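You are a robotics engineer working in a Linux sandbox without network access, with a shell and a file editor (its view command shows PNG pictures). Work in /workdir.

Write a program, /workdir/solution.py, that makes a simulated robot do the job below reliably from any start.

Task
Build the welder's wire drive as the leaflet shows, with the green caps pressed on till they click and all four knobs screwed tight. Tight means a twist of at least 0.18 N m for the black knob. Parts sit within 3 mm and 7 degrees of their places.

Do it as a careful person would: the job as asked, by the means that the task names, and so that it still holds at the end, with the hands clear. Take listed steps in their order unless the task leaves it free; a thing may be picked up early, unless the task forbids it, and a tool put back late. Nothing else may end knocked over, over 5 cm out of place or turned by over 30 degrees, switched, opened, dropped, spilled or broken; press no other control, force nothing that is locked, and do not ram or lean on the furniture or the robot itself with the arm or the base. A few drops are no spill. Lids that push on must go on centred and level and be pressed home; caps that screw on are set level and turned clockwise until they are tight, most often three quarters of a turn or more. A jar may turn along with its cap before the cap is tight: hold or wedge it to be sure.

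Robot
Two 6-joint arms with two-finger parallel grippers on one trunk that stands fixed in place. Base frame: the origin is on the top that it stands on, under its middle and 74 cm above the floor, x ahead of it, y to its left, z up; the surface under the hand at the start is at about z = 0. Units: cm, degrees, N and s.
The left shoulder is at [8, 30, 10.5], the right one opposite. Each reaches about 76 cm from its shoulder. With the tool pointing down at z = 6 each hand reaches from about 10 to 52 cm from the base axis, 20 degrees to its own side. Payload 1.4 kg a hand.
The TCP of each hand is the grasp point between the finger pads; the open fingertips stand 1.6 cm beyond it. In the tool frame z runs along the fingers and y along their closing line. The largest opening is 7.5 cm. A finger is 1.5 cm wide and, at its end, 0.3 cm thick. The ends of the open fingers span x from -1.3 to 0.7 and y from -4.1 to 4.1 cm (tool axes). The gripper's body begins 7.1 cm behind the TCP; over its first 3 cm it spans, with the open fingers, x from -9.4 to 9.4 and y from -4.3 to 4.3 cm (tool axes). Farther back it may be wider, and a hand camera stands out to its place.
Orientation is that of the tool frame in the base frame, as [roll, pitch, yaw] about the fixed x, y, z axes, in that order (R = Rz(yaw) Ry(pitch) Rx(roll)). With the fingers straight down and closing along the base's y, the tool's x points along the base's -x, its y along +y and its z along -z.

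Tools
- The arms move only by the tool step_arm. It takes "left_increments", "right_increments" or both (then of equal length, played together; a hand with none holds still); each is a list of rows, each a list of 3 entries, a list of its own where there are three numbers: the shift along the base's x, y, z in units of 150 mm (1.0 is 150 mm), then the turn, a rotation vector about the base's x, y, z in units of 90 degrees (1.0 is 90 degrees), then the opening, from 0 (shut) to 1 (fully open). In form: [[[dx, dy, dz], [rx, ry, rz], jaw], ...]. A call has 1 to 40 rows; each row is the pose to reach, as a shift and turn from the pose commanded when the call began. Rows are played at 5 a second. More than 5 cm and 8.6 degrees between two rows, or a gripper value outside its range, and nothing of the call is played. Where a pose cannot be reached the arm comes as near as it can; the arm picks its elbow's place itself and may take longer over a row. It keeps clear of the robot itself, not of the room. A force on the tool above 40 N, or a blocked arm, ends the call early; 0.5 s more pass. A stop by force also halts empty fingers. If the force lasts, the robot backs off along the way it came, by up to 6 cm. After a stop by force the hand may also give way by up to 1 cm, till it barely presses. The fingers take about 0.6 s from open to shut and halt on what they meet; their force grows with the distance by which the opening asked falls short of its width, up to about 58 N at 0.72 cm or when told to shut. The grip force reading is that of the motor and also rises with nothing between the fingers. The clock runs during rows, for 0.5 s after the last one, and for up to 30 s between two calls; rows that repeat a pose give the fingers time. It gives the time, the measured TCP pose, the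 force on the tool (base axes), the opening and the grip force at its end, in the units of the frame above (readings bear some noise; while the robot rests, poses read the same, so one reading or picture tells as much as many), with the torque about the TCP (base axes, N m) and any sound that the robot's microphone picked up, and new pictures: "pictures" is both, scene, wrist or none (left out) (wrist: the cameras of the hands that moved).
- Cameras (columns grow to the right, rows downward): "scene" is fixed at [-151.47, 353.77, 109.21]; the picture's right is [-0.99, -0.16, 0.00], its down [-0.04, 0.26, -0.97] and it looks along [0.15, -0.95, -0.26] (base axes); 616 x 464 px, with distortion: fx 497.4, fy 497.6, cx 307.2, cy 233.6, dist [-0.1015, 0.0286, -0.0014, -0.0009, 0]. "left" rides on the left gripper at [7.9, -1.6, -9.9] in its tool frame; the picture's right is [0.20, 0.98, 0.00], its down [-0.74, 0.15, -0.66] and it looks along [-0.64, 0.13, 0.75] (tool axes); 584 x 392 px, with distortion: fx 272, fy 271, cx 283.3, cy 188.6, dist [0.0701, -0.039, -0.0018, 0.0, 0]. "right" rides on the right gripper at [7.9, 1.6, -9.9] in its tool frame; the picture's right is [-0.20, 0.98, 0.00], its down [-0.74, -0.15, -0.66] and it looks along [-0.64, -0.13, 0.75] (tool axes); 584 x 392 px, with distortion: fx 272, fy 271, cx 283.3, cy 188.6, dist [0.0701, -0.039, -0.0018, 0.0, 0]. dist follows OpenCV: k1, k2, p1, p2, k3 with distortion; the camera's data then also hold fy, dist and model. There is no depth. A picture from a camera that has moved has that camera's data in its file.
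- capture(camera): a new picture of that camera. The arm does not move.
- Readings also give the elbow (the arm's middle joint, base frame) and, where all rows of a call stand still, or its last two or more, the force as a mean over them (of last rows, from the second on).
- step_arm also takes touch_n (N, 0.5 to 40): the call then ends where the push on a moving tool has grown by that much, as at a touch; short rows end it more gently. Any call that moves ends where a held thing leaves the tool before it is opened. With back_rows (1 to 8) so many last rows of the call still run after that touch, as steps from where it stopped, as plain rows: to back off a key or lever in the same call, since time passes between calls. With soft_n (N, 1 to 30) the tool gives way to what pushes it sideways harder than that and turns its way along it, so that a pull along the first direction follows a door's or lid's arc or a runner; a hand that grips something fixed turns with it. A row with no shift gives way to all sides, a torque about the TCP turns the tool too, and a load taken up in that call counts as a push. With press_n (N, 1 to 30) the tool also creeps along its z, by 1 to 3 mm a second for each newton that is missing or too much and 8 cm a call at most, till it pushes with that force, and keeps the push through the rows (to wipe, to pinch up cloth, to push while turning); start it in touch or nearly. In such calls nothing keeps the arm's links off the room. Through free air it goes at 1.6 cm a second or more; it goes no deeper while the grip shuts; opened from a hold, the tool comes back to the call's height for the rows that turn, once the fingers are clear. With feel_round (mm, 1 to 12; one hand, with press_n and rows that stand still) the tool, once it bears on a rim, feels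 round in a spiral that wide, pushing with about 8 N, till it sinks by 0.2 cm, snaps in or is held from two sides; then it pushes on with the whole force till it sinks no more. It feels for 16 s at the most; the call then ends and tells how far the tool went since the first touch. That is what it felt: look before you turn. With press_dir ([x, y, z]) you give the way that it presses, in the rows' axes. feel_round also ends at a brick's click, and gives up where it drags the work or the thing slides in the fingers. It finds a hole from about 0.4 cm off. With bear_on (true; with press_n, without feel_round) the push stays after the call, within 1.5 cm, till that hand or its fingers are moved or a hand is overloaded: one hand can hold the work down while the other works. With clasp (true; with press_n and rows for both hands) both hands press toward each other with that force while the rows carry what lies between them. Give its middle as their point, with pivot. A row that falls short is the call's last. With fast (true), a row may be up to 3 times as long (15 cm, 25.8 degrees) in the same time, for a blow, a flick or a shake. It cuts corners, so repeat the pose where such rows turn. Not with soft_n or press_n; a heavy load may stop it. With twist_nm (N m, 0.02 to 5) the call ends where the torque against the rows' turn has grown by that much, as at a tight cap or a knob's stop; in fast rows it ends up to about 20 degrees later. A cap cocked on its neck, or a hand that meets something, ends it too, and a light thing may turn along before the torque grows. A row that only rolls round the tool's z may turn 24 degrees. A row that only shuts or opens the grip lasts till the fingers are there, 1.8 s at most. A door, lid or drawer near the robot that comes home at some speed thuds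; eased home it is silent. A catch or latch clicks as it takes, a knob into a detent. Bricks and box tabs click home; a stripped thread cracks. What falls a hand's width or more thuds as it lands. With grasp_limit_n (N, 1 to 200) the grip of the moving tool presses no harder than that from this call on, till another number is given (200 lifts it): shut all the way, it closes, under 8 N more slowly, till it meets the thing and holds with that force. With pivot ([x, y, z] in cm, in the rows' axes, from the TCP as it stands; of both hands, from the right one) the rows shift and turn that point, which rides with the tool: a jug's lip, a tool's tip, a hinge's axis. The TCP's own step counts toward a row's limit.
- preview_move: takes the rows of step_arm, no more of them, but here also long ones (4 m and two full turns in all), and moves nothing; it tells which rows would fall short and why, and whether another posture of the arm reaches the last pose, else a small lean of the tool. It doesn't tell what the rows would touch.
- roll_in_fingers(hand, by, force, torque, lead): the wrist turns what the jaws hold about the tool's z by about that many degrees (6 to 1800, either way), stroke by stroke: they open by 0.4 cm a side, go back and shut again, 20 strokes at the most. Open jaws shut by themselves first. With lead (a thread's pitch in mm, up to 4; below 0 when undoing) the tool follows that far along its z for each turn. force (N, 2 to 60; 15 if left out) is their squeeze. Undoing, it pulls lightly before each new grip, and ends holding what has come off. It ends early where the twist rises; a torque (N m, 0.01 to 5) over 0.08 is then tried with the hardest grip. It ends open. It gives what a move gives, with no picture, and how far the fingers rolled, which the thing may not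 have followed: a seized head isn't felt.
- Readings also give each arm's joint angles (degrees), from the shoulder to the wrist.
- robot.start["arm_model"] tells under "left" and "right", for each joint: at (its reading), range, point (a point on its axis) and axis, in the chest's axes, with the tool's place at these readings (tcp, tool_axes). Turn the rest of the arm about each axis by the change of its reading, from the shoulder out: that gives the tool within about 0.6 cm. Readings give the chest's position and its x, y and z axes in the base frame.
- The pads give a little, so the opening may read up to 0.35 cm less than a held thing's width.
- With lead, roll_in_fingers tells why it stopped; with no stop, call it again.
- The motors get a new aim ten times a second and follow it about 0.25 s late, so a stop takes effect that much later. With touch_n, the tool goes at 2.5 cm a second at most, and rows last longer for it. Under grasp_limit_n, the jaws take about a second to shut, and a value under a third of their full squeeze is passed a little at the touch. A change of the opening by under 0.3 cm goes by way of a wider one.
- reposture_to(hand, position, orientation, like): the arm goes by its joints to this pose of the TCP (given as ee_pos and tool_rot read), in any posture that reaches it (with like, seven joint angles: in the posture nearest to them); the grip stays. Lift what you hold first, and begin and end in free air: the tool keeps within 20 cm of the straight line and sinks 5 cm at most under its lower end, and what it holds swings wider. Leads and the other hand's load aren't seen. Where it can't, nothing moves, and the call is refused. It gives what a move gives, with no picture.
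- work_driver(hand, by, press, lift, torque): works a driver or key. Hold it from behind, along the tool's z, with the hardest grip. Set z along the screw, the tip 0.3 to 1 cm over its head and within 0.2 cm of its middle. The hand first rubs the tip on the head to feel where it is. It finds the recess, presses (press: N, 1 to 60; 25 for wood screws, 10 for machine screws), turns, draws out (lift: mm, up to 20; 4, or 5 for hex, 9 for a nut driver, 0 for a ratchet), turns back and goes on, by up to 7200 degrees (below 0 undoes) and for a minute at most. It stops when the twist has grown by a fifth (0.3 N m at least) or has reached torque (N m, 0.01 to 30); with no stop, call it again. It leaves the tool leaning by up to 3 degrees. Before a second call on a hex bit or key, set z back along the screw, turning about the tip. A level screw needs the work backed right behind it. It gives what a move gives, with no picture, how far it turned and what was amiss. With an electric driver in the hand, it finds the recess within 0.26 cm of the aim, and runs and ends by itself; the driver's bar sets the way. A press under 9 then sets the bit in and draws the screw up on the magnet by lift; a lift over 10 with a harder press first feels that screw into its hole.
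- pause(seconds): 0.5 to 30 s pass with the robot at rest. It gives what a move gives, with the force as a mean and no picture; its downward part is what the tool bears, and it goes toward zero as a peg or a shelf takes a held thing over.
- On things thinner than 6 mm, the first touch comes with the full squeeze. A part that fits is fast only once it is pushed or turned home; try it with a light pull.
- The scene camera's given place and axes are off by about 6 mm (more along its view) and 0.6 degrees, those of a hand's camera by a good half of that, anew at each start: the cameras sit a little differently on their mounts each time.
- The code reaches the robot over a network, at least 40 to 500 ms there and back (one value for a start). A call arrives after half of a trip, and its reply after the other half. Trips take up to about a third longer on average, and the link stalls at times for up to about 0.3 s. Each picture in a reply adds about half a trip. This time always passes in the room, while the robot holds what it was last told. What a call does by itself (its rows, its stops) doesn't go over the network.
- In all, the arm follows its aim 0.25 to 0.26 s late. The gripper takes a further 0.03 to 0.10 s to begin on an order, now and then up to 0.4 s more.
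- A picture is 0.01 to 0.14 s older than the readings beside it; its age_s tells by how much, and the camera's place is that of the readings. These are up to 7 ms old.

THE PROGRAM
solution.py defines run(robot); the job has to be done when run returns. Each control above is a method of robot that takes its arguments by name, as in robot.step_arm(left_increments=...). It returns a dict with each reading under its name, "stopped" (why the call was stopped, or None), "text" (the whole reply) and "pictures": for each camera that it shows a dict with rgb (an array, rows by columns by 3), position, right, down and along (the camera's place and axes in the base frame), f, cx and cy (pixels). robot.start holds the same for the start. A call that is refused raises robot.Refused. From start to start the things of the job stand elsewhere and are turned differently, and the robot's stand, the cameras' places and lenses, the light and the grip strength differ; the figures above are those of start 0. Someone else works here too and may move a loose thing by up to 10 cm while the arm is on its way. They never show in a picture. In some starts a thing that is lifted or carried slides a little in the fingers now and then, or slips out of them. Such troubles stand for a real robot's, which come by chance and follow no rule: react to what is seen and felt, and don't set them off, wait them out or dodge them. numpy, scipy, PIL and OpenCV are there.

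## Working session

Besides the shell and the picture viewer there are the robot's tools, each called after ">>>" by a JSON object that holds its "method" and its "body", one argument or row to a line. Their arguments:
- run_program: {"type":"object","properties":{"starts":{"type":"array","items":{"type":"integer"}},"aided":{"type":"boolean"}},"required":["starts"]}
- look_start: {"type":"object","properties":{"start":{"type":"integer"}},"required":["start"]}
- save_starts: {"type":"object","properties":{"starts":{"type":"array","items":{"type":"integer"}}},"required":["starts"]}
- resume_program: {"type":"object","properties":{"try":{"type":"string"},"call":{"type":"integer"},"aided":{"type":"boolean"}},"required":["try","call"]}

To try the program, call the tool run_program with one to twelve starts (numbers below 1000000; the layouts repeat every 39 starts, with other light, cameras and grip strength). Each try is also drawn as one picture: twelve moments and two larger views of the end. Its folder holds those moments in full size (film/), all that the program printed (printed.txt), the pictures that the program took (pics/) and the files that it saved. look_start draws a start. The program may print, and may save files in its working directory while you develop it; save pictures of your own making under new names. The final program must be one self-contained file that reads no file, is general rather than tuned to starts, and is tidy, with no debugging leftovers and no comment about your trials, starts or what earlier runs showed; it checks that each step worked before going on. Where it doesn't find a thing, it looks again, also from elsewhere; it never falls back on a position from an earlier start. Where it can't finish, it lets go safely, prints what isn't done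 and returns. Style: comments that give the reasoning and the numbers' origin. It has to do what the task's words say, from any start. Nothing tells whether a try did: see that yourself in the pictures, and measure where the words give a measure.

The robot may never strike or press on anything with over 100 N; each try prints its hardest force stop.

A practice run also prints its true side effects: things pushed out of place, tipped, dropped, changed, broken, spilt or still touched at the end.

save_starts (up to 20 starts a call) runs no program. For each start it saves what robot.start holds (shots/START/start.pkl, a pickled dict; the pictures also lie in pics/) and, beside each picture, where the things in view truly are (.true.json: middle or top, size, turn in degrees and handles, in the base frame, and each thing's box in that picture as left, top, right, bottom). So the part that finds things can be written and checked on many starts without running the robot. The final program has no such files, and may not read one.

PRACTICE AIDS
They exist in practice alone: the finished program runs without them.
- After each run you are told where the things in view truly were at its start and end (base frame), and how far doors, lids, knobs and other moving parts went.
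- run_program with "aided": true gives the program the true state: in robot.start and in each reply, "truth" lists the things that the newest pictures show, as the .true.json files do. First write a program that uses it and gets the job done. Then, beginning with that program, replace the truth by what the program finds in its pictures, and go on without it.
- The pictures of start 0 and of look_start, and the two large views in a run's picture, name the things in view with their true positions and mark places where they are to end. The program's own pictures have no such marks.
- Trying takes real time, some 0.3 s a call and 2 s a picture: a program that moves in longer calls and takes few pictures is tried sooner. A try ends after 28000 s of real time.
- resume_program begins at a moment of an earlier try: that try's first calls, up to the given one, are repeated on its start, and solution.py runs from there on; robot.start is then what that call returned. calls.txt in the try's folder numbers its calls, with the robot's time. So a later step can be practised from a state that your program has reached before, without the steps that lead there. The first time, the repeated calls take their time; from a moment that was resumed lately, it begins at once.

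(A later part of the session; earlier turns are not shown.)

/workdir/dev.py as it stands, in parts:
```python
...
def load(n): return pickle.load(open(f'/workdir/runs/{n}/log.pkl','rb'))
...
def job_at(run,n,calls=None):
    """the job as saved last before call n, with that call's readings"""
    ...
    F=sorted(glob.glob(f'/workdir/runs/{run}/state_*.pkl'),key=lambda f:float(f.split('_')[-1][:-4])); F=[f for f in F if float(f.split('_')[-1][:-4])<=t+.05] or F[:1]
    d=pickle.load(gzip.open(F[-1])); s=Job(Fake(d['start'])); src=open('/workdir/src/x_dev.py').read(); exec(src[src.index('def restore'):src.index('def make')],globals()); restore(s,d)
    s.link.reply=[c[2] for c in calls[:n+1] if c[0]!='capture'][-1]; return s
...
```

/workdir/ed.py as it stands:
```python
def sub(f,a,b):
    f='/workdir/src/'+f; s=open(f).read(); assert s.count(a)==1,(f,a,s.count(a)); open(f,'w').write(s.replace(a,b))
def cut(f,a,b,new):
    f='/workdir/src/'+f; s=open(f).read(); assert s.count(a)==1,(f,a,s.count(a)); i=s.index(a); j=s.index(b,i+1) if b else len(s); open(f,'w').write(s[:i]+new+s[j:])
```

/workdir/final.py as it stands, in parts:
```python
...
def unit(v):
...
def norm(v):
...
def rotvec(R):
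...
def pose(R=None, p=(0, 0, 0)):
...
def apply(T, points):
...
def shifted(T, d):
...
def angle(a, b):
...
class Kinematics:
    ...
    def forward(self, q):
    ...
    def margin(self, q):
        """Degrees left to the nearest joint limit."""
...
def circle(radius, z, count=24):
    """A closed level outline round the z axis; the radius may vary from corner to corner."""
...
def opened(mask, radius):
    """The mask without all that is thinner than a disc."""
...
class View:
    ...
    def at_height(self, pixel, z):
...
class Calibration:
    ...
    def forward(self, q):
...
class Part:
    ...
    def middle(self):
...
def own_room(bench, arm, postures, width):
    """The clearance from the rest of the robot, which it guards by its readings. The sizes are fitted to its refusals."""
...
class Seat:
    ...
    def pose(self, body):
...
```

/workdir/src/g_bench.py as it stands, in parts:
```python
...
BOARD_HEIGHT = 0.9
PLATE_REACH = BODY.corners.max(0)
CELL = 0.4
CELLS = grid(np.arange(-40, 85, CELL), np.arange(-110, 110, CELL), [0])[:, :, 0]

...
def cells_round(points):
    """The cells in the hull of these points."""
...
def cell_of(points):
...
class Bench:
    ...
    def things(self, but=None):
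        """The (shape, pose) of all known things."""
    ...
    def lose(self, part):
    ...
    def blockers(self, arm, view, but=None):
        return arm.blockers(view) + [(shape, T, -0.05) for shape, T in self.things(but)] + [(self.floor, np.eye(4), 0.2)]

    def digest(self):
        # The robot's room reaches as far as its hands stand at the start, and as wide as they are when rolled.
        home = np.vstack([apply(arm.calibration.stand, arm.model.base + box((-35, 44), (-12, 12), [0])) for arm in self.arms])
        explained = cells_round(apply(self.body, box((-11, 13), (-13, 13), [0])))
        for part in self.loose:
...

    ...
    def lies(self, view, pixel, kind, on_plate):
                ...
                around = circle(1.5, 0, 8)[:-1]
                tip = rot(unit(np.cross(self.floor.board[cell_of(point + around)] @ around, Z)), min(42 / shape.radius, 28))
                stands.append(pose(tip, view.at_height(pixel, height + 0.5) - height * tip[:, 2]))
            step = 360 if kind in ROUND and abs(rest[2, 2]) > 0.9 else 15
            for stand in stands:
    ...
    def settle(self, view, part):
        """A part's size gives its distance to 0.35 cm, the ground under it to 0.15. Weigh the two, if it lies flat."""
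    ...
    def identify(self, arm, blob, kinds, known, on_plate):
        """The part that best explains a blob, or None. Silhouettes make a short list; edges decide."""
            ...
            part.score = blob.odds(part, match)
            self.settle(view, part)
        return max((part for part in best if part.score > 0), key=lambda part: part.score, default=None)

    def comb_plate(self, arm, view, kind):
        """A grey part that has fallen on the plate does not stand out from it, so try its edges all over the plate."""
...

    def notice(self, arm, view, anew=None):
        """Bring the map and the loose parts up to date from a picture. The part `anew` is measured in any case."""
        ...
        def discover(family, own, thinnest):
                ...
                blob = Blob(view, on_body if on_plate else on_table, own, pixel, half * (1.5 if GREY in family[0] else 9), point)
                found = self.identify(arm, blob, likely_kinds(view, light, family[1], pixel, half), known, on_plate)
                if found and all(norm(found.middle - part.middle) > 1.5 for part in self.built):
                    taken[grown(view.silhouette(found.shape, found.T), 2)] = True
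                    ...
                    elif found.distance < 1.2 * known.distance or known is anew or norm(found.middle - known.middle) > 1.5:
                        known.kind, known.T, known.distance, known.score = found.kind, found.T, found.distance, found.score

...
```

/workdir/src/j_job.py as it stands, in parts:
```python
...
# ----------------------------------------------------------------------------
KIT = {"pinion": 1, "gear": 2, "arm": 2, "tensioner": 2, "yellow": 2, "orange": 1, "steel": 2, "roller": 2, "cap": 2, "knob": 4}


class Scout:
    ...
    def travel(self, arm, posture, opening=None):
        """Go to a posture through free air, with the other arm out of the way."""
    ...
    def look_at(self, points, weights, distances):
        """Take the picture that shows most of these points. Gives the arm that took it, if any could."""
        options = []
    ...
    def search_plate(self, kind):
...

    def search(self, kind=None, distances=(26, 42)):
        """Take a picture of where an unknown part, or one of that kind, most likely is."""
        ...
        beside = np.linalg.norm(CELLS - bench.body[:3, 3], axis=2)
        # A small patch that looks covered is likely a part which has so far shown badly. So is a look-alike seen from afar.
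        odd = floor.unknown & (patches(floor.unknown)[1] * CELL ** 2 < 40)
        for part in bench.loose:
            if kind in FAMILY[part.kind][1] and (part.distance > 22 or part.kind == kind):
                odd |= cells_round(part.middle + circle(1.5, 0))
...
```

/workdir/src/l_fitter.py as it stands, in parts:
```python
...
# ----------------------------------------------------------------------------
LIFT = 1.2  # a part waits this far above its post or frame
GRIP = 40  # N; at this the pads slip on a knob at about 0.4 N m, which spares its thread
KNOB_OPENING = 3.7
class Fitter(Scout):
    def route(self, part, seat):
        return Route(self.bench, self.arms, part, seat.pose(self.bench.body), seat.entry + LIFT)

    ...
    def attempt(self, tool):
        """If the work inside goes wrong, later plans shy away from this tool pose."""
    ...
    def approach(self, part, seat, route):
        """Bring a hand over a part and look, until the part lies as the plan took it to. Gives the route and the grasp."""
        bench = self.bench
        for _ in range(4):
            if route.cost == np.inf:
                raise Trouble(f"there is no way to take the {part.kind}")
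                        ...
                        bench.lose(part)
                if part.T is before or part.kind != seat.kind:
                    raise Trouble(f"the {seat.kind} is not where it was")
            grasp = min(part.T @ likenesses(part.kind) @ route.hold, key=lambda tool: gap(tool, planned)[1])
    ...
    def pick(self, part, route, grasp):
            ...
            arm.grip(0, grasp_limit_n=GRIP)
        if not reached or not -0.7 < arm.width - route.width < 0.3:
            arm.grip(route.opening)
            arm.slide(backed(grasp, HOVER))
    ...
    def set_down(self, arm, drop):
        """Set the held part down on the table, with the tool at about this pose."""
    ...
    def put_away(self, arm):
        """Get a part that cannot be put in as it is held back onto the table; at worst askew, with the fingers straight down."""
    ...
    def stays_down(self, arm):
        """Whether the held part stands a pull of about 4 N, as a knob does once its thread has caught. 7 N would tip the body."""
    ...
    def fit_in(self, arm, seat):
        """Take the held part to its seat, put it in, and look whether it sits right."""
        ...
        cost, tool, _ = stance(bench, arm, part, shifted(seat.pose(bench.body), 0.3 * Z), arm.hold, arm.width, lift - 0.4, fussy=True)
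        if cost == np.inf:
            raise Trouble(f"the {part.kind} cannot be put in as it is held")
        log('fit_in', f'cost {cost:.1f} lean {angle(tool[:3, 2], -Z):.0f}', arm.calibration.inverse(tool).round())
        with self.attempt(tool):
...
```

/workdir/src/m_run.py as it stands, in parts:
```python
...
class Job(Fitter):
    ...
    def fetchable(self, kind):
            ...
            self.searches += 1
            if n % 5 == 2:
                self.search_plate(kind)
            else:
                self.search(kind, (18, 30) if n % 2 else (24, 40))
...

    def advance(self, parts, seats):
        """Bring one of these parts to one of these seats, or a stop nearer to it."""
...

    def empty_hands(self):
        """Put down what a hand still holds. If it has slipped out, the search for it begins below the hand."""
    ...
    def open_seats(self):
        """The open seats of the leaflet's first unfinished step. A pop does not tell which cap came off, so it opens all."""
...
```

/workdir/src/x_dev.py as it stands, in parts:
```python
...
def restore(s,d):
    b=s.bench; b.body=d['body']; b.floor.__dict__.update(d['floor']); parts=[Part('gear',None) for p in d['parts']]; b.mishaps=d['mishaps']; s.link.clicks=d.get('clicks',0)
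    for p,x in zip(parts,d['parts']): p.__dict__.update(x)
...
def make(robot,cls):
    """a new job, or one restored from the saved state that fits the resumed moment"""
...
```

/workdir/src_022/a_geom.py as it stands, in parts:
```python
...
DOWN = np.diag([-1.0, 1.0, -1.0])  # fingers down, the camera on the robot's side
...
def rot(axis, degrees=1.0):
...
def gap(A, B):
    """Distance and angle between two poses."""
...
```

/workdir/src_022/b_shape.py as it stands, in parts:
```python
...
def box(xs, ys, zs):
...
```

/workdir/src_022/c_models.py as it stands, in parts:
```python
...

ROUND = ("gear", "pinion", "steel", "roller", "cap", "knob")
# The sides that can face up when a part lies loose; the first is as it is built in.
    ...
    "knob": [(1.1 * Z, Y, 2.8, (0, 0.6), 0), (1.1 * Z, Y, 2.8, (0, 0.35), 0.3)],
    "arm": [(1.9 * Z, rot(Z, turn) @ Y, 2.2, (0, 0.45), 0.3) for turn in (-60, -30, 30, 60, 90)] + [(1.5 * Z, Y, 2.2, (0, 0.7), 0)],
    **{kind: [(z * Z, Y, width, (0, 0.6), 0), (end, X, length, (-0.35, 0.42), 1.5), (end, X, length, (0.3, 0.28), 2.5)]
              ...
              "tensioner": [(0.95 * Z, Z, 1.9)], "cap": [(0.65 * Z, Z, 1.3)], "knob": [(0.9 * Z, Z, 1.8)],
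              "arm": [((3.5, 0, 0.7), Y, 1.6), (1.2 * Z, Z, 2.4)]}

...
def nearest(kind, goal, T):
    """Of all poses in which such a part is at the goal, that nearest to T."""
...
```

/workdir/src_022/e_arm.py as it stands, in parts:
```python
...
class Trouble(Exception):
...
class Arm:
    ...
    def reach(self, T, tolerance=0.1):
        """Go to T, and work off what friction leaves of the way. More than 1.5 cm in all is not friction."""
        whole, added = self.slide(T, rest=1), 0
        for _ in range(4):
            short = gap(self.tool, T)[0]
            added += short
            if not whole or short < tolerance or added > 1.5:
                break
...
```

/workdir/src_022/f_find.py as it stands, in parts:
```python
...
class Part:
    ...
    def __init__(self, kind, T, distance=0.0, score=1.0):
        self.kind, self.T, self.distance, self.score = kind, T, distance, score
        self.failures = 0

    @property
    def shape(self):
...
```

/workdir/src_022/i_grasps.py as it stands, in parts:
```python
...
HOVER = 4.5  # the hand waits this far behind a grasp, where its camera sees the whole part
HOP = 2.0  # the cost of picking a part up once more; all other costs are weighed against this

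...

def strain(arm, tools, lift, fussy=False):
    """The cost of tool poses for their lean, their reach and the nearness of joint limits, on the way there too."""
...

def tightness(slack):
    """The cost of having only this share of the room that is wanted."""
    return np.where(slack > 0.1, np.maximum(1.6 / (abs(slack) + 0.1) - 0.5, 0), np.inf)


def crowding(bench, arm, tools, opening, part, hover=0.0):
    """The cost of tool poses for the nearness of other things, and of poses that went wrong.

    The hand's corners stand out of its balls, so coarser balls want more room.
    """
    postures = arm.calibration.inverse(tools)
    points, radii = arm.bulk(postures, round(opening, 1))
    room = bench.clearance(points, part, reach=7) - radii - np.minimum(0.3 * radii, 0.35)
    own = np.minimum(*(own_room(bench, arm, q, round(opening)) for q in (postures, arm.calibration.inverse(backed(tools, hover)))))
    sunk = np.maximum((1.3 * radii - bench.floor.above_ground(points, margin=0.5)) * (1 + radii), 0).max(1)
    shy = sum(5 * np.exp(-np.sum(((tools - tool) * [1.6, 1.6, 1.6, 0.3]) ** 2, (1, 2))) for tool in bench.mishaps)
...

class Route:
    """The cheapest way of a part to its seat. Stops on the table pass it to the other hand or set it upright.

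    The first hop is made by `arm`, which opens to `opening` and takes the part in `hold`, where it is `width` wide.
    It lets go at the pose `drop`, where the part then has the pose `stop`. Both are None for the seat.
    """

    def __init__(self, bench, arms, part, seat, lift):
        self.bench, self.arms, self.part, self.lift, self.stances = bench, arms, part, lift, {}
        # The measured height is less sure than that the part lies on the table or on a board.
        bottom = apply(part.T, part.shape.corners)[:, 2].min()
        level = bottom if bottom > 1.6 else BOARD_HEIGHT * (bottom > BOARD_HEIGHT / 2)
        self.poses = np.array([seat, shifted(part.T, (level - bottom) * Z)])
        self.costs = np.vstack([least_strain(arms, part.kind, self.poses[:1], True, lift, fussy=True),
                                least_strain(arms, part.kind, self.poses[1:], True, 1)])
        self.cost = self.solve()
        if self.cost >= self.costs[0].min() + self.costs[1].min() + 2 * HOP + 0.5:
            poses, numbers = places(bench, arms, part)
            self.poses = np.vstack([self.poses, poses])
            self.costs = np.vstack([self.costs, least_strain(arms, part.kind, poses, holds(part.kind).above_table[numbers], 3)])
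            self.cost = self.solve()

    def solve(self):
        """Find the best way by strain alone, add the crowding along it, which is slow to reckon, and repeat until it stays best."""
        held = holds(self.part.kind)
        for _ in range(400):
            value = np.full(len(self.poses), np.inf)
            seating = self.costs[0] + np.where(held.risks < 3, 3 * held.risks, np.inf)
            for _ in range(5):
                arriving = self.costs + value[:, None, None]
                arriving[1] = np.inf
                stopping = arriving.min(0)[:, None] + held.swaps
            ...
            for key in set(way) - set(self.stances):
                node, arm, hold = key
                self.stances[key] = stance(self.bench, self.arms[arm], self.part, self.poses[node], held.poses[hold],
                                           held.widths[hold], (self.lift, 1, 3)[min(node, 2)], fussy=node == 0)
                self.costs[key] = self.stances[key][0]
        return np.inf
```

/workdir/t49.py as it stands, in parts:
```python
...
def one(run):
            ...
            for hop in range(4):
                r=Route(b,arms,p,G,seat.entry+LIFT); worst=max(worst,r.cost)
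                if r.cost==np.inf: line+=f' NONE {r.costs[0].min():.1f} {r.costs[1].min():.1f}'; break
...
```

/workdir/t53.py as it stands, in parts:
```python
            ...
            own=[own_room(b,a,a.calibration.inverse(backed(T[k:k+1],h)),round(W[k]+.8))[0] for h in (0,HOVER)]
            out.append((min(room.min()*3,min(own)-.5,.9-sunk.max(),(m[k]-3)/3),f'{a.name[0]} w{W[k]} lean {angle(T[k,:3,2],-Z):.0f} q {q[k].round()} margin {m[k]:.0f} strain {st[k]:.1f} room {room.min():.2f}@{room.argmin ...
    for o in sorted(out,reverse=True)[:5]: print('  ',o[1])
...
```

View /workdir/pics/m.png

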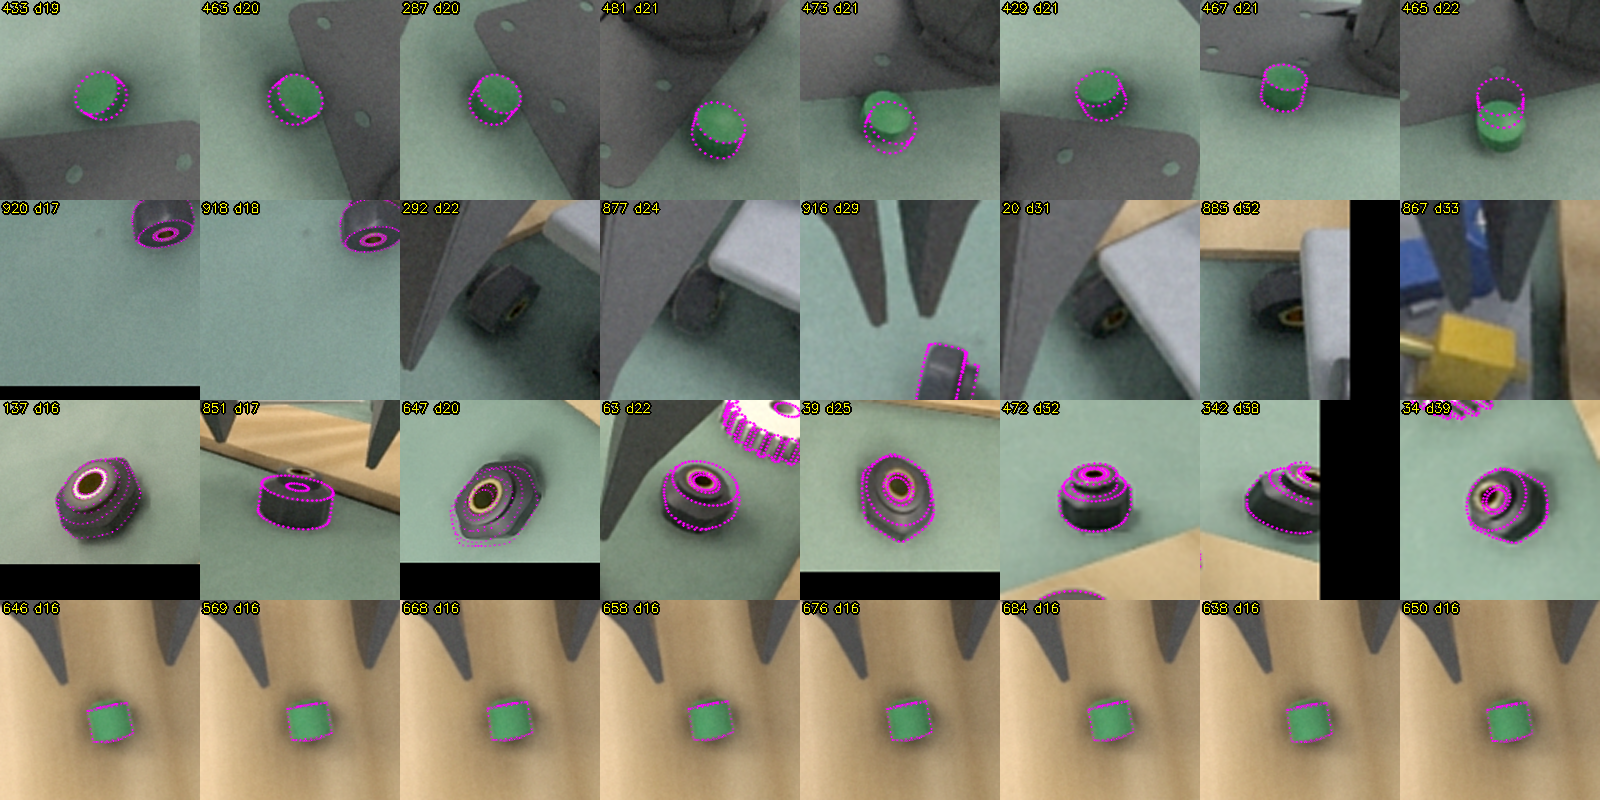

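```bash
cd /workdir && sed -i 's/@{sunk.argmin()}/@{sunk.argmax()}/' t53.py; awk '$1>=190 && $1<=222' runs/022_start47/log.txt | grep -E "approach|hold|fit_in" | cut -c1-150; grep -E "fit_in" runs/022_start47/log.txt | sed -n 4,5p; python calls.py 022_start51 79-82 | cut -c1-200; python calls.py 022_start44 932-935 | cut -c1-200; python see.py 022_start62 149 153; cp pics/m.png pics/a.png; python see.py 022_start51 78; cp pics/m.png pics/b.png; python see.py 022_start49 294 300; python -c "
import cv2,numpy as np
r=cv2.imread; m=cv2.resize(r('runs/022_start62/map.png')[:,190:],(584,392),interpolation=0); cv2.imwrite('pics/m.png',np.vstack([np.hstack([r('pics/a.png'),m]),np.hstack([r('pics/b.png'),r('pics/m.png')])]))"
```

```text
195 414s c40 approach arm [13.7  -8.41  1.64] 0 right cost 4.0 lean 0 score 11.6 [0.07 0.33] False TRUE [-0.05 -0.    0.06] tilt 0 yaw -38.0
201 423s c40   hold w 2.11 sup 0.59 0.59 [-0.1  -0.02  0.07] [ 0.24 -0.96  0.  ]
204 432s c41   hold w 2.11 sup 0.65 0.64 [ 0.    0.01 -0.02] [0.07 0.   0.09]
212 443s c41 approach arm [ 12.1  -10.14   1.63] 0 right cost 3.7 lean 0 score 10.1 [0.14 0.22] False TRUE [-0.12 -0.01  0.07] tilt 0 yaw 137.0
221 454s c41   hold w 2.10 sup 0.65 0.65 [-0.01  0.02  0.02] [ 0.65  0.05 -0.58]
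175 377s c38 fit_in cost 0.6 lean 0 [ 44.  22.  86.  70.  90. -79.]
379 677s c53 fit_in cost 1.6 lean 1 [ 42.  25.  83.  75.  92. -77.]
79 step r t142.8 5 rows [ 1.93 -1.46 -1.74] [-0.4 -0.3  0.8] j6.40  -> [ 48.93 -74.3    4.15] [-177.6   37.9  148. ] w 6.43 0.1 F [-5.5, 4.6, -0.2] [0.0, -0.01, 0.01] 
80 step r t143.7 2 rows [ 0.08  0.26 -0.57] [0.5 0.4 0.3] j6.40  -> [ 48.94 -73.95   3.27] [-178.1   36.9  148. ] w 6.43 0.0 F [-1.5, -0.1, 0.1] [-0.01, 0.01, -0.01] 
81 step r t144.7 2 rows [ 0.08 -0.09  0.31] [-0.3 -0.3 -0. ] j6.40  -> [ 49.18 -74.09   3.46] [-177.9   37.5  148.1] w 6.43 0.1 F [1.4, -1.6, -0.2] [-0.01, -0.01, 0.02] 
82 step r t145.4 1 rows [ 0.37 -0.38 -0.58] [-0.1 -0.1 -0.1] j6.40  -> [ 49.54 -74.53   3.48] [-177.7   38.1  148.3] w 6.43 0.0 F [-5.4, 6.1, -0.8] [-0.04, -0.05, 0.0] 

932 step r t1695.0 2 rows [ 0.04 -0.13  0.03] [ 0.2 -0.1 -0.5] j4.30  -> [ 46.82 -74.38   2.64] [-179.2   38.9  127.5] w 4.3 0.0 F [-7.0, 6.7, -0.2] [-0.06, -0.01, 0.07] 
933 step r t1696.1 2 rows [-0.16  0.14 -0.09] [0.2 0.1 0. ] j4.30  -> [ 46.71 -74.34   2.37] [-179.2   38.9  127.5] w 4.3 0.1 F [1.5, -1.5, 0.8] [0.05, -0.01, 0.03] 
934 step r t1697.1 2 rows [-0.05  0.1   0.18] [0.2 0.1 0. ] j4.30  -> [ 46.69 -74.26   2.4 ] [-179.2   39.   127.5] w 4.3 0.1 F [0.5, -2.4, 0.0] [0.0, 0.0, 0.03] 
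935 step r t1698.3 2 rows [-0.03  0.02  0.16] [0.3 0.2 0. ] j4.30  -> [ 46.57 -74.16   2.91] [-179.4   38.4  127.4] w 4.3 0.1 F [3.6, -3.8, -1.0] [0.01, 0.0, -0.01] 
```

View /workdir/pics/m.png

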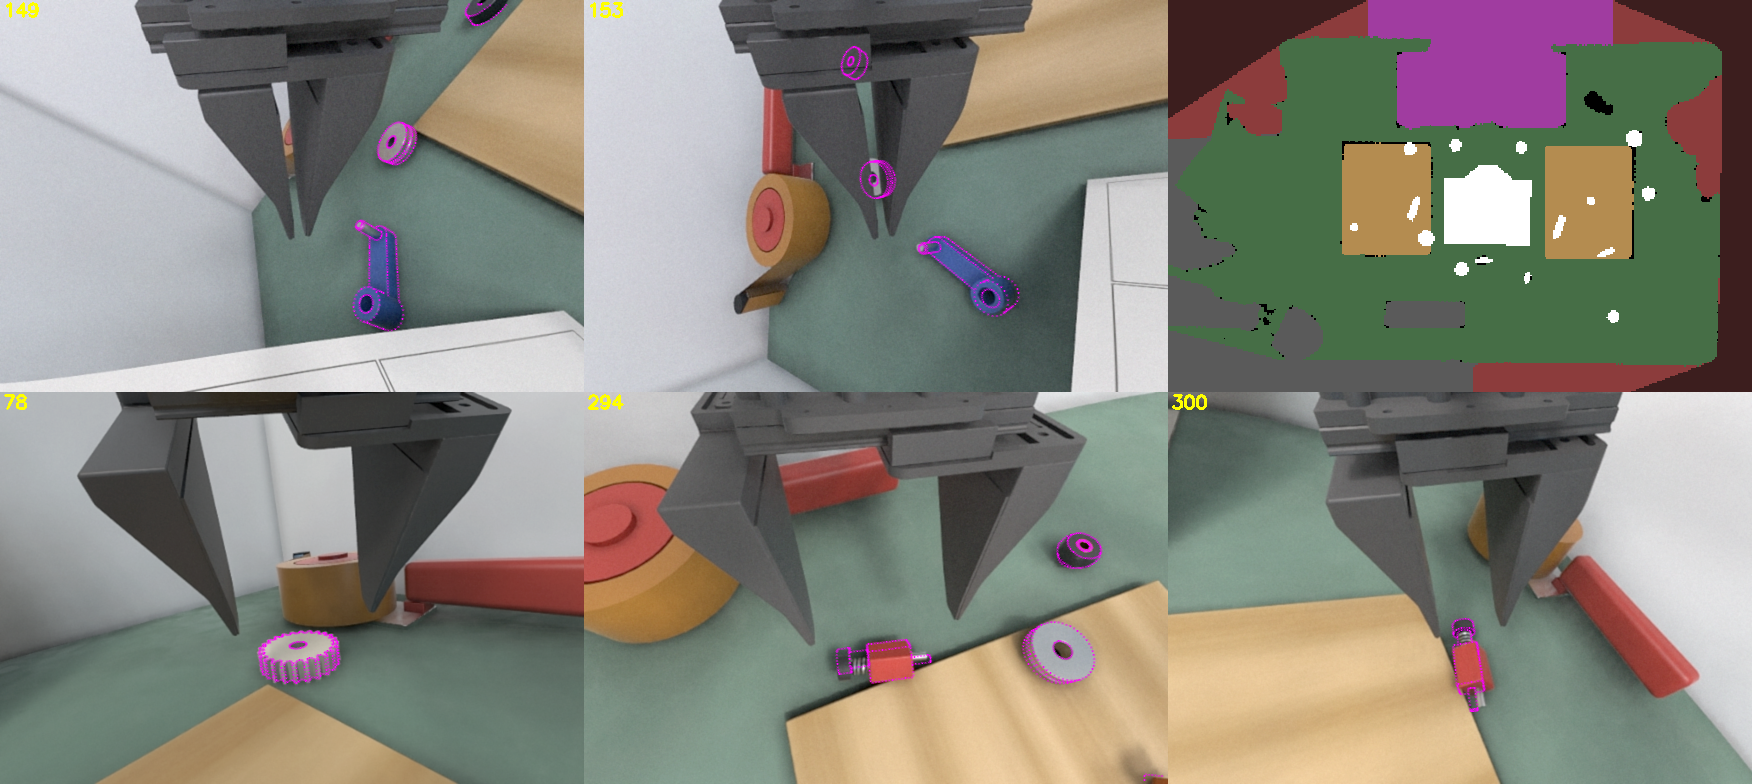

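```bash
cd /workdir && cat > e1.py <<'EOF'
from ed import *
cut('g_bench.py','    def comb_plate','    def notice(self','')
cut('j_job.py','''            return arm
        return None
''','    def search(self','''            return

''')
sub('j_job.py',''' Gives the arm that took it, if any could."""''','"""')
sub('m_run.py','''            if n % 5 == 2:
                self.search_plate(kind)
''','''            if n % 8 == 5:
                plate = apply(self.bench.body, box(range(-6, 7, 3), range(-9, 10, 3), [1]))
                self.look_at(plate, np.ones(len(plate)), (20, 30))
''')
# evidence adds up
sub('f_find.py','''        self.failures = 0

''','''        self.lead = 0.0  # the log odds against its being something else, or lying otherwise
        self.failures = 0

    def resembles(self, other):
        return self.kind == other.kind and np.less(gap(nearest(self.kind, other.T, self.T), self.T), (2, 40)).all()

''')
sub('g_bench.py','''            self.settle(view, part)
        return max((part for part in best if part.score > 0), key=lambda part: part.score, default=None)
''','''            if known and part.resembles(known):  # earlier pictures count too, far ones less
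                part.score += known.lead * min(part.distance / known.distance, 1) ** 2 * (part.score > -2)
            self.settle(view, part)
        found = max((part for part in best if part.score > 0), key=lambda part: part.score, default=None)
        if found:
            found.lead = min([6, found.score] + [found.score - part.score for part in best if not part.resembles(found)])
        return found
''')
sub('g_bench.py','''                found = self.identify(arm, blob, likely_kinds(view, light, family[1], pixel, half), known, on_plate)
''','''                kinds = [kind for kind in likely_kinds(view, light, family[1], pixel, half)
                         if sum(part.kind == kind for part in self.built) < KIT[kind]]
                found = self.identify(arm, blob, kinds, known, on_plate)
''')
sub('g_bench.py','known.kind, known.T, known.distance, known.score = found.kind, found.T, found.distance, found.score','vars(known).update(vars(found), failures=known.failures)')
KIT='KIT = {"pinion": 1, "gear": 2, "arm": 2, "tensioner": 2, "yellow": 2, "orange": 1, "steel": 2, "roller": 2, "cap": 2, "knob": 4}\n'
sub('j_job.py',KIT+'\n\n','')
sub('c_models.py','ROUND = (',KIT+'ROUND = (')
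sub('g_bench.py','''                tip = rot(unit(np.cross(self.floor.board[cell_of(point + around)] @ around, Z)), min(42 / shape.radius, 28))
                stands.append(pose(tip, view.at_height(pixel, height + 0.5) - height * tip[:, 2]))
''','''                edge = unit(np.cross(self.floor.board[cell_of(point + around)] @ around, Z))
                for tip in [rot(edge, min(42 / shape.radius, 28))] + [rot(edge, 38)] * (kind not in ROUND):
                    stands.append(pose(tip, view.at_height(pixel, height + 0.5) - height * tip[:, 2]))
''')
sub('j_job.py','''        for part in bench.loose:
            if kind in FAMILY''','''        odd |= opened(cells_round(apply(bench.body, SURROUND)) & ~floor.bare & (floor.board < 0), 2) & bool(kind)
        for part in bench.loose:
            if kind in FAMILY''')
sub('j_job.py','''        # A small patch that looks covered is likely a part which has so far shown badly. So is a look-alike seen from afar.
''','''        # A part that has so far shown badly is likely a small covered patch, in the plate's shade, or taken for a look-alike.
''')
sub('g_bench.py','cells_round(apply(self.body, box((-11, 13), (-13, 13), [0])))','cells_round(apply(self.body, SURROUND))')
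sub('g_bench.py','''CELL = 0.4
''','''SURROUND = box((-11, 13), (-13, 13), [0])  # the ground that the body mostly hides
CELL = 0.4
''')
cut('i_grasps.py','def strain','def crowding','''def tightness(slack):
    """The cost of having only this share of the room that is wanted."""
    return np.where(slack > 0.1, np.maximum(1.6 / (abs(slack) + 0.1) - 0.5, 0), np.inf)


def strain(arm, tools, lift, fussy=False):
    """The cost of tool poses for their lean, their reach and the nearness of joint limits, on the way there too."""
    postures = arm.calibration.inverse(np.array([tools, shifted(tools, lift * Z), backed(tools, HOVER * (not fussy))]), rough=True)
    lean = np.degrees(np.arccos(np.clip(-tools[..., 2, 2], -1, 1))) / 47  # a little beyond this the camera grazes the table
    far = np.maximum(np.linalg.norm(tools[..., :2, 3] - arm.base[:2], axis=-1) - 35, 0) / 25
    stretch = np.maximum(STRETCHED - postures[..., 2].min(0), 0) / 9
    return tightness(arm.model.margin(postures).min(0) / 11) + lean ** 8 + stretch ** 2 + (lean ** 2 + far ** 2) * (1 + 5 * fussy)


''')
sub('l_fitter.py','''        if cost == np.inf:
            raise Trouble(f"the {part.kind} cannot be put in''','''        if cost == np.inf:
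            bench.mishaps.append(seat.pose(bench.body) @ arm.hold)
            raise Trouble(f"the {part.kind} cannot be put in''')
sub('e_arm.py','''More than 1.5 cm in all is not friction."""
        whole, added = self.slide(T, rest=1), 0
        for _ in range(4):
            short = gap(self.tool, T)[0]
            added += short
            if not whole or short < tolerance or added > 1.5:''','''More than 1.5 cm in all is not friction."""
        whole, added = self.slide(T, rest=1), 0
        for n in range(7):
            short = T[:3, 3] - self.tool[:3, 3]
            added += short
            if not whole or norm(short) < tolerance + 0.04 * max(n - 2, 0) or norm(added) > 1.5:''')
sub('l_fitter.py','''        if not reached or not -0.7 < arm.width - route.width < 0.3:
''','''        if not reached or not -0.7 < arm.width - route.width < 0.3 or part.on_body and self.stays_down(arm):
''')
sub('c_models.py','for turn in (-60, -30, 30, 60, 90)]','for turn in range(18, 180, 18)]')
cut('m_run.py','    def advance(self','    def empty_hands','''    def hindrance(self, route, part, seat):
        """A neighbour that is worth clearing out of a route's way, after its own route and before its seat; or None."""
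        loose, options = self.bench.loose, []
        for other in [other for other in loose if other is not part and norm(other.middle - part.middle) < 15]:
            loose.remove(other)
            cost = self.route(part, seat).cost + 2 * HOP
            loose.append(other)
            if cost < route.cost:
                clearing = Route(self.bench, self.arms, other)
                options.append((cost + clearing.cost + HOP * other.failures, (clearing, other, None)))
        return min([(route.cost, None)] + options, key=lambda option: option[0])[1]

    def advance(self, parts, seats):
        """Bring one of these parts to one of these seats, or a stop nearer to it, or clear the way to it."""
        options = [(self.route(part, seat), part, seat) for part in parts for seat in seats]
        route, part, seat = min(options, key=lambda option: option[0].cost + HOP * option[1].failures)
        if route.cost > 6 * HOP:
            route, part, seat = self.hindrance(route, part, seat) or (route, part, seat)
        try:
            if route.cost == np.inf:
                around = part.middle + np.vstack([circle(radius, 0) for radius in (0, 4, 8)])
                self.look_at(around, np.ones(len(around)), (18, 34))
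            route, grasp = self.approach(part, seat, route)
            with self.attempt(grasp):
                self.pick(part, route, grasp)
        except Trouble:
            part.failures += 1
            if part.failures % 3 == 0:  # it may never have been there; if it is, a search finds it again
                self.bench.lose(part)
            raise
        if route.stop is not None:
            self.set_down(route.arm, route.drop)
        elif seat:
            self.fit_in(route.arm, seat)
        else:
            self.put_away(route.arm)

''')
sub('m_run.py','''        """A neighbour that is worth clearing out of a route's way, after its own route and before its seat; or None."""
        loose, options = self.bench.loose, []''','''        """The same route, part and seat; or those of a neighbour, if it is worth clearing that out of the way first."""
        loose, options = self.bench.loose, [(route.cost, route, part, seat)]''')
sub('m_run.py','''                clearing = Route(self.bench, self.arms, other)
                options.append((cost + clearing.cost + HOP * other.failures, (clearing, other, None)))
        return min([(route.cost, None)] + options, key=lambda option: option[0])[1]
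''','''                clearing = self.route(other, None)
                options.append((cost + clearing.cost + HOP * other.failures, clearing, other, None))
        return min(options, key=lambda option: option[0])[1:]
''')
sub('m_run.py','self.hindrance(route, part, seat) or (route, part, seat)','self.first_move(route, part, seat)')
sub('m_run.py','def hindrance','def first_move')
sub('m_run.py','self.route(part, seat).cost + 2 * HOP','self.route(part, seat).cost + HOP')
sub('l_fitter.py','Route(self.bench, self.arms, part, seat.pose(self.bench.body), seat.entry + LIFT)','Route(self.bench, self.arms, part, seat)')
sub('l_fitter.py','LIFT = 1.2  # a part waits this far above its post or frame\n','')
sub('i_grasps.py','HOP = 2.0','LIFT = 1.2  # a part waits this far above its post or frame\nHOP = 2.0')
sub('l_fitter.py','''        bench = self.bench
        for _ in range(4):
            if route.cost''','''        bench, kind = self.bench, part.kind
        for _ in range(4):
            if route.cost''')
sub('l_fitter.py','''part.kind != seat.kind:
                    raise Trouble(f"the {seat.kind} is''','''part.kind != kind:
                    raise Trouble(f"the {kind} is''')
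cut('i_grasps.py','class Route:','    def solve','''class Route:
    """The cheapest way of a part to its seat, or with no seat just into a hand.

    Stops on the table pass it to the other hand or set it upright. The first hop is made by `arm`, which opens to
    `opening` and takes the part in `hold`, where it is `width` wide. It lets go at the pose `drop`, where the part
    then has the pose `stop`. Both are None if there is no stop.
    """

    def __init__(self, bench, arms, part, seat):
        self.bench, self.arms, self.part, self.seat, self.stances = bench, arms, part, seat, {}
        # The measured height is less sure than that the part lies on the table or on a board.
        bottom = apply(part.T, part.shape.corners)[:, 2].min()
        level = bottom if bottom > 1.6 else BOARD_HEIGHT * (bottom > BOARD_HEIGHT / 2)
        # The nodes: the seat, where the part lies, and then the stops.
        self.poses = np.array([seat.pose(bench.body) if seat else part.T, shifted(part.T, (level - bottom) * Z)])
        self.costs, risks = least_strain(arms, part.kind, self.poses, True, 1), holds(part.kind).risks
        self.costs[0] = least_strain(arms, part.kind, self.poses[:1], risks < 3, seat.entry + LIFT, fussy=True) if seat else 0
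        self.cost = self.solve()
        if seat and self.cost >= self.costs[0].min() + self.costs[1].min() + 2 * HOP + 0.5:
            poses, numbers = places(bench, arms, part)
            self.poses = np.vstack([self.poses, poses])
            self.costs = np.vstack([self.costs, least_strain(arms, part.kind, poses, holds(part.kind).above_table[numbers], 3)])
            self.cost = self.solve()

    def stance(self, node, arm, hold):
        if node == 0 and not self.seat:
            return 0, None, None
        held, lift = holds(self.part.kind), self.seat.entry + LIFT if node == 0 else 1 if node == 1 else 3
        return stance(self.bench, self.arms[arm], self.part, self.poses[node], held.poses[hold], held.widths[hold], lift, node == 0)

''')
cut('i_grasps.py','                node, arm, hold = key\n','                self.costs[key] =','                self.stances[key] = self.stance(*key)\n')
sub('x_dev.py',"parts=[Part('gear',None) for","parts=[Part('gear',None) for") 
EOF
python e1.py; sed -i 's/Route(b,arms,p,G,seat.entry+LIFT)/Route(b,arms,p,seat)/' t49.py; cat > t54.py <<'EOF'
from dev import *
s=job_at(sys.argv[1],int(sys.argv[2])); seats=s.open_seats(); t0=time.time()
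for p in [p for p in s.bench.loose if p.kind==seats[0].kind]:
    r=s.route(p,seats[0]); print(p.kind,p.middle,r.cost); r,p,seat=s.first_move(r,p,seats[0]); print('->',p.kind,p.middle,r.cost,time.time()-t0)
EOF
python t54.py 022_start62 149; python t34.py 022_start41 39.1 -46.2 1.3 | cut -c1-150 | head -5; grep STATE runs/022_start50/log.txt | awk '$1>400 && $1<431'
```

```text
arm [ 58.87 -72.04   1.51] inf
-> arm [ 58.87 -72.04   1.51] inf 0.8862612247467041
292 d22 roller0 -7.1 fill 0.90 spill 0.19 sup 0.15 len 4.9 brass 0.00 | []
877 d24 None | []
883 d32 None | []
916 d29 None | []
918 d18 knob0 -6.1 fill 0.65 spill 0.00 sup 0.32 len 10.3 brass -1.00 | []
427 702s c54 STATE 701.6
429 709s c58 STATE 709.4
```

```bash
cd /workdir && cat >> t53.py <<'EOF'
if os.environ.get('MAP'):
    f=b.floor; im=np.zeros((*f.bare.shape,3),'uint8'); im[f.bare]=(70,110,70); im[f.board>0]=(80,140,180); im[f.blocked>0]=(90,90,90); im[f.tall>0]=(60,60,140); im[f.beyond>0]=(30,30,60); im[f.leaflet>0]=(160,60,160)
    for sh,U in b.things(): im[cells_round(apply(U,sh.corners))]=(255,255,255)
    p=[p for p in b.loose if p.kind==kind][0]; c=np.array(cell_of(p.middle)); ims=[]
    for o in sorted(out,reverse=True)[:3]:
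        I=cv2.resize(im[c[0]-70:c[0]+30,c[1]-40:c[1]+60],None,fx=5,fy=5,interpolation=0); pts,r,room,sunk=o[2]
        for P,R,ro,su in zip(pts[0],r,room,sunk): cv2.circle(I,tuple(int(x) for x in ((P-p.middle)[1::-1]/CELL+[40,70])*5),int(R/CELL*5),(0,0,255) if ro<.1 else (255,0,0) if su>.5 else (0,255,255),1)
        ims.append(I[::-1,::-1])
    cv2.imwrite('pics/m.png',np.hstack(ims))
EOF
sed -i "s/@{sunk.argmax()}'))/@{sunk.argmax()} {k}',(pts,r,room,sunk)))/" t53.py; MAP=1 python t53.py 022_start62 149 arm
```

```text
[ 58.87 -72.04   1.51] 0 [('right', array([  8.61, -29.38,  -0.17]))]
   r w2.2 lean 53 q [-42.  59.  49.  18.  69. -16.] margin 47 strain 5.1 room 0.02@42 own 17.5 16.4 sunk 2.1@96 231
   r w2.2 lean 45 q [-38.  66.  33.  33.  86.  -2.] margin 31 strain 4.6 room -1.06@43 own 18.4 17.4 sunk 0.0@0 198
   r w2.2 lean 53 q [-38.  56.  57.  11.  86.  -2.] margin 55 strain 5.1 room -1.42@43 own 17.0 15.7 sunk 2.1@96 197
   r w2.2 lean 60 q [-38.  51.  71.  -6.  85.  -2.] margin 67 strain 10.1 room -1.78@43 own 15.7 14.1 sunk 7.4@96 196
   r w2.2 lean 60 q [-43.  54.  65.   0.  66. -14.] margin 63 strain 10.1 room 0.02@43 own 16.3 15.0 sunk 7.5@96 230
[[-148.0, 173.0], [-88.0, 118.0], [2.0, 175.0], [-88.0, 88.0], [2.0, 178.0], [-118.0, 118.0]]
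```

View /workdir/pics/m.png

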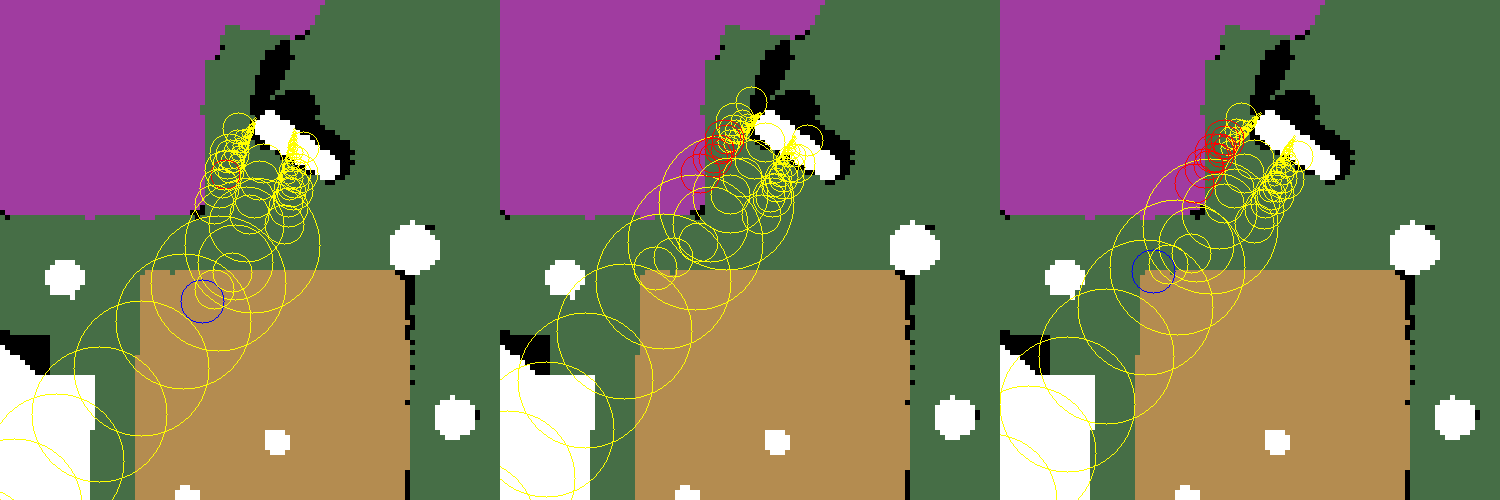

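```bash
cd /workdir && python - <<'EOF'
from ed import *
sub('c_models.py','(1.2 * Z, Z, 2.4)]}','(1.2 * Z, Z, 2.4)] + [((5.5, 0, 2.7), line, 0.85) for line in circle(1, 0, 16)[:8]]}')
EOF
python t54.py 022_start62 149; cat > src/x_prev2.py <<'EOF'
LIMIT,TROUBLES=2900,14
def run(robot):
    s=make(robot,Job); b=s.bench; arm=s.arms[0]; p=min([p for p in b.loose if p.kind=='cap'],key=lambda p:p.middle[0]); rng=np.random.default_rng(0); out=[]
    s.travel(arm,np.array([-40,-5,110,70,90,0.]),2.4); S=arm.model.forward(arm.aim); c=arm.model.forward(arm.calibration.inverse(pose(DOWN,p.middle)))[:3,3]; print('cap as read',c)
    while len(out)<700:
        R=rot(Z,rng.uniform(-90,30))@rot(Y,rng.uniform(-10,45))@DOWN@rot(Z,rng.uniform(-180,180)); T=pose(R,c+[rng.uniform(-1,2),rng.uniform(-2,2),rng.uniform(-.5,1)])@pose(None,(0,0,-1.2)); q=arm.model.inverse(T)
        if arm.model.margin(q)<3 or not -1.5<own_room(b,arm,q[None],2.4)[0]<1.5: continue
        rows=[[((U[:3,3]-S[:3,3])/15).tolist(),(rotvec(U[:3,:3]@S[:3,:3].T)/90).tolist(),2.4/7.5] for U in (shifted(T,(5,-3,1)),T)]
        try: t=SPY.r.preview_move(right_increments=rows)['text']
        except Exception as e: t='EXC '+str(e)
        out.append((q,T,t))
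    pickle.dump((c,out),open('probe.pkl','wb'))
EOF
./mk.sh src/x_prev2.py
```

```text
arm [ 58.87 -72.04   1.51] 15.734950880548396
-> arm [ 58.87 -72.04   1.51] 15.734950880548396 1.1921675205230713
```

>>> {"method": "resume_program", "body": {
  "try": "022_start50",
  "call": 427
}}

```text
start 50: the program ran to its end; ended at 870 s after 701 calls; force stops 0; side effects: none; picture: runs/023_start50/film.png
truly, at the start (base frame, cm): white drive gear middle [30.3, 7.0, 0.6], turned 93.0 degrees; grooved steel roller middle [38.4, -14.6, 1.5], turned 119.0 degrees; blue pressure arm middle [39.2, 3.8, 2.2], turned 79.0 degrees; white drive gear middle [9.6, -55.0, 0.6], turned 56.0 degrees; blue pressure arm middle [47.6, -51.2, 2.6], turned -173.0 degrees; brass pinion middle [24.1, -4.6, 2.1], turned 87.0 degrees; black knob middle [52.2, -2.1, 0.9], turned -42.0 degrees; black knob middle [41.9, -61.5, 1.8], turned -52.0 degrees; wire drive body middle [33.5, -35.0, 4.9], turned -90.0 degrees; contact tip box middle [53.5, 20.0, 1.4], turned -90.0 degrees; orange spatter blanket middle [24.5, 38.9, 2.3], its own corners [[22.6, 40.0, 0.1], [19.7, 25.6, 2.7], [24.0, 37.9, 6.7], [31.9, 54.5, 0.6]], 24% lying open; leaflet middle [62.5, -35.0, 13.3], turned -90.0 degrees; drive parts board middle [34.5, -10.0, 0.5], turned -90.0 degrees; gas nozzle box middle [61.5, 20.0, 1.8], turned -90.0 degrees; blanket weight middle [32.4, 58.5, 2.3], turned -90.0 degrees; drive roller box middle [69.5, 20.0, 1.6], turned -90.0 degrees
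truly, at the end (base frame, cm): white drive gear middle [29.3, -31.4, 6.8], turned -148.0 degrees; grooved steel roller middle [29.2, -38.6, 8.0], turned -75.0 degrees; blue pressure arm middle [34.4, -29.0, 7.9], turned -120.0 degrees; red tensioner middle [36.8, -31.4, 7.2], turned -90.0 degrees; black pressure roller middle [33.0, -38.6, 8.0], turned 2.0 degrees; yellow wire guide middle [31.2, -42.6, 7.6], turned 90.0 degrees; white drive gear middle [29.2, -38.6, 6.8], turned 2.0 degrees; grooved steel roller middle [29.3, -31.4, 8.0], turned 77.0 degrees; blue pressure arm middle [34.4, -41.0, 7.9], turned 121.0 degrees; red tensioner middle [36.9, -38.6, 7.2], turned -91.0 degrees; black pressure roller middle [33.0, -31.4, 8.0], turned -45.0 degrees; brass pinion middle [26.8, -34.9, 7.4], turned 62.0 degrees; orange middle guide middle [31.2, -35.0, 7.6], turned -90.0 degrees; black knob middle [12.5, -45.0, 0.9], turned -48.0 degrees; black knob middle [41.9, -61.5, 1.8], turned -52.0 degrees; wire drive body middle [33.5, -35.0, 4.9], turned -90.0 degrees
truly, parts that move: brown carton left bottom flap turns from 90 (shut) to 0 (open) degrees: 0 at the start, 0 to 0 on the way, 0 at the end; brown carton back bottom flap turns from 90 (shut) to 0 (open) degrees: 0 at the start, 0 to 0 on the way, 0 at the end
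cap as read [  9.96 -37.83   1.32]
```

```bash
cd /workdir && cat > t55.py <<'EOF'
from dev import *
c,out=pickle.load(open('runs/023_start50/probe.pkl','rb')); s=job_at('022_start50',427); arm=s.arms[0]
out=[o for o in out if 'row 1' not in o[2]]; hit=np.array(['meet' in o[2] for o in out]); Q=np.array([o[0] for o in out]); T=np.array([o[1] for o in out]); r=own_room(s.bench,arm,Q,2.4)
print(len(out),' '.join(f'{lo}:{hit[(r>lo)&(r<=lo+.25)].mean():.2f}' for lo in np.arange(-1.5,1.5,.25)))
P=apply(T,np.array([0,0,1.2]))-c
for k in [k for k in np.argsort(P[:,0]) if not hit[k]][:12]: print(P[k],f'lean {angle(T[k,:3,2],-Z):.0f}',T[k,:3,2],T[k,:3,0],Q[k].round(),r[k].round(1))
print(' '.join(f'{lo}:{hit[(P[:,0]>lo)&(P[:,0]<=lo+.25)].mean():.2f}' for lo in np.arange(-1,2,.25)))
EOF
python t55.py
```

```text
683 -1.5:0.96 -1.25:0.94 -1.0:0.79 -0.75:0.52 -0.5:0.42 -0.25:0.27 0.0:0.11 0.25:0.10 0.5:0.05 0.75:0.00 1.0:0.00 1.25:0.00
[-0.86 -1.61 -0.08] lean 31 [-0.25  0.45 -0.86] [-0.35  0.78  0.52] [-66.  11. 132.  68.  93.  -0.] -1.1
[-0.72 -1.76  0.22] lean 41 [-0.09  0.64 -0.76] [-0.13  0.75  0.65] [-77.  21. 126.  73.  87.   2.] -1.5
[-0.59 -1.64  0.22] lean 41 [-0.52  0.4  -0.75] [-0.44  0.63  0.64] [-53.  20. 128.  72. 100.   2.] -0.6
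[-0.52 -0.98 -0.14] lean 44 [-0.53  0.45 -0.72] [-0.83 -0.14  0.53] [-44.  20. 130.  74.  93. -43.] -1.3
[-0.45 -0.82  0.36] lean 33 [-0.43  0.33 -0.84] [-0.67  0.51  0.54] [-50.   9. 134.  69.  97. -10.] -0.8
[-0.35 -1.83 -0.36] lean 37 [-0.59  0.14 -0.8 ] [-0.41  0.8   0.44] [-45.  12. 134.  67. 108.  17.] -0.4
[-0.24 -1.16  0.78] lean 31 [-0.24  0.46 -0.86] [-0.6   0.62  0.5 ] [-62.   9. 131.  71.  90. -14.] -0.9
[-0.17 -1.52  0.92] lean 26 [-0.07  0.43 -0.9 ] [-0.61  0.7   0.38] [-69.   3. 133.  69.  85. -18.] -0.7
[-0.05 -1.68  0.35] lean 38 [-0.2   0.59 -0.78] [-0.09  0.79  0.61] [-72.  19. 127.  73.  90.   9.] -1.3
[-0.   -1.69 -0.03] lean 27 [-0.44 -0.11 -0.89] [-0.88 -0.12  0.45] [-24.  -6. 145.  62. 106. -29.] -0.9
[ 0.02 -1.07  0.45] lean 43 [-0.49  0.46 -0.74] [-0.37  0.66  0.66] [-54.  21. 127.  74.  97.   5.] -1.0
[ 0.04 -1.09  0.02] lean 43 [-0.38  0.56 -0.74] [-0.79  0.22  0.58] [-54.  21. 127.  74.  89. -31.] 0.0
-1.0:0.93 -0.75:0.81 -0.5:0.91 -0.25:0.85 0.0:0.79 0.25:0.72 0.5:0.65 0.75:0.77 1.0:0.68 1.25:0.54 1.5:0.47 1.75:0.36
```

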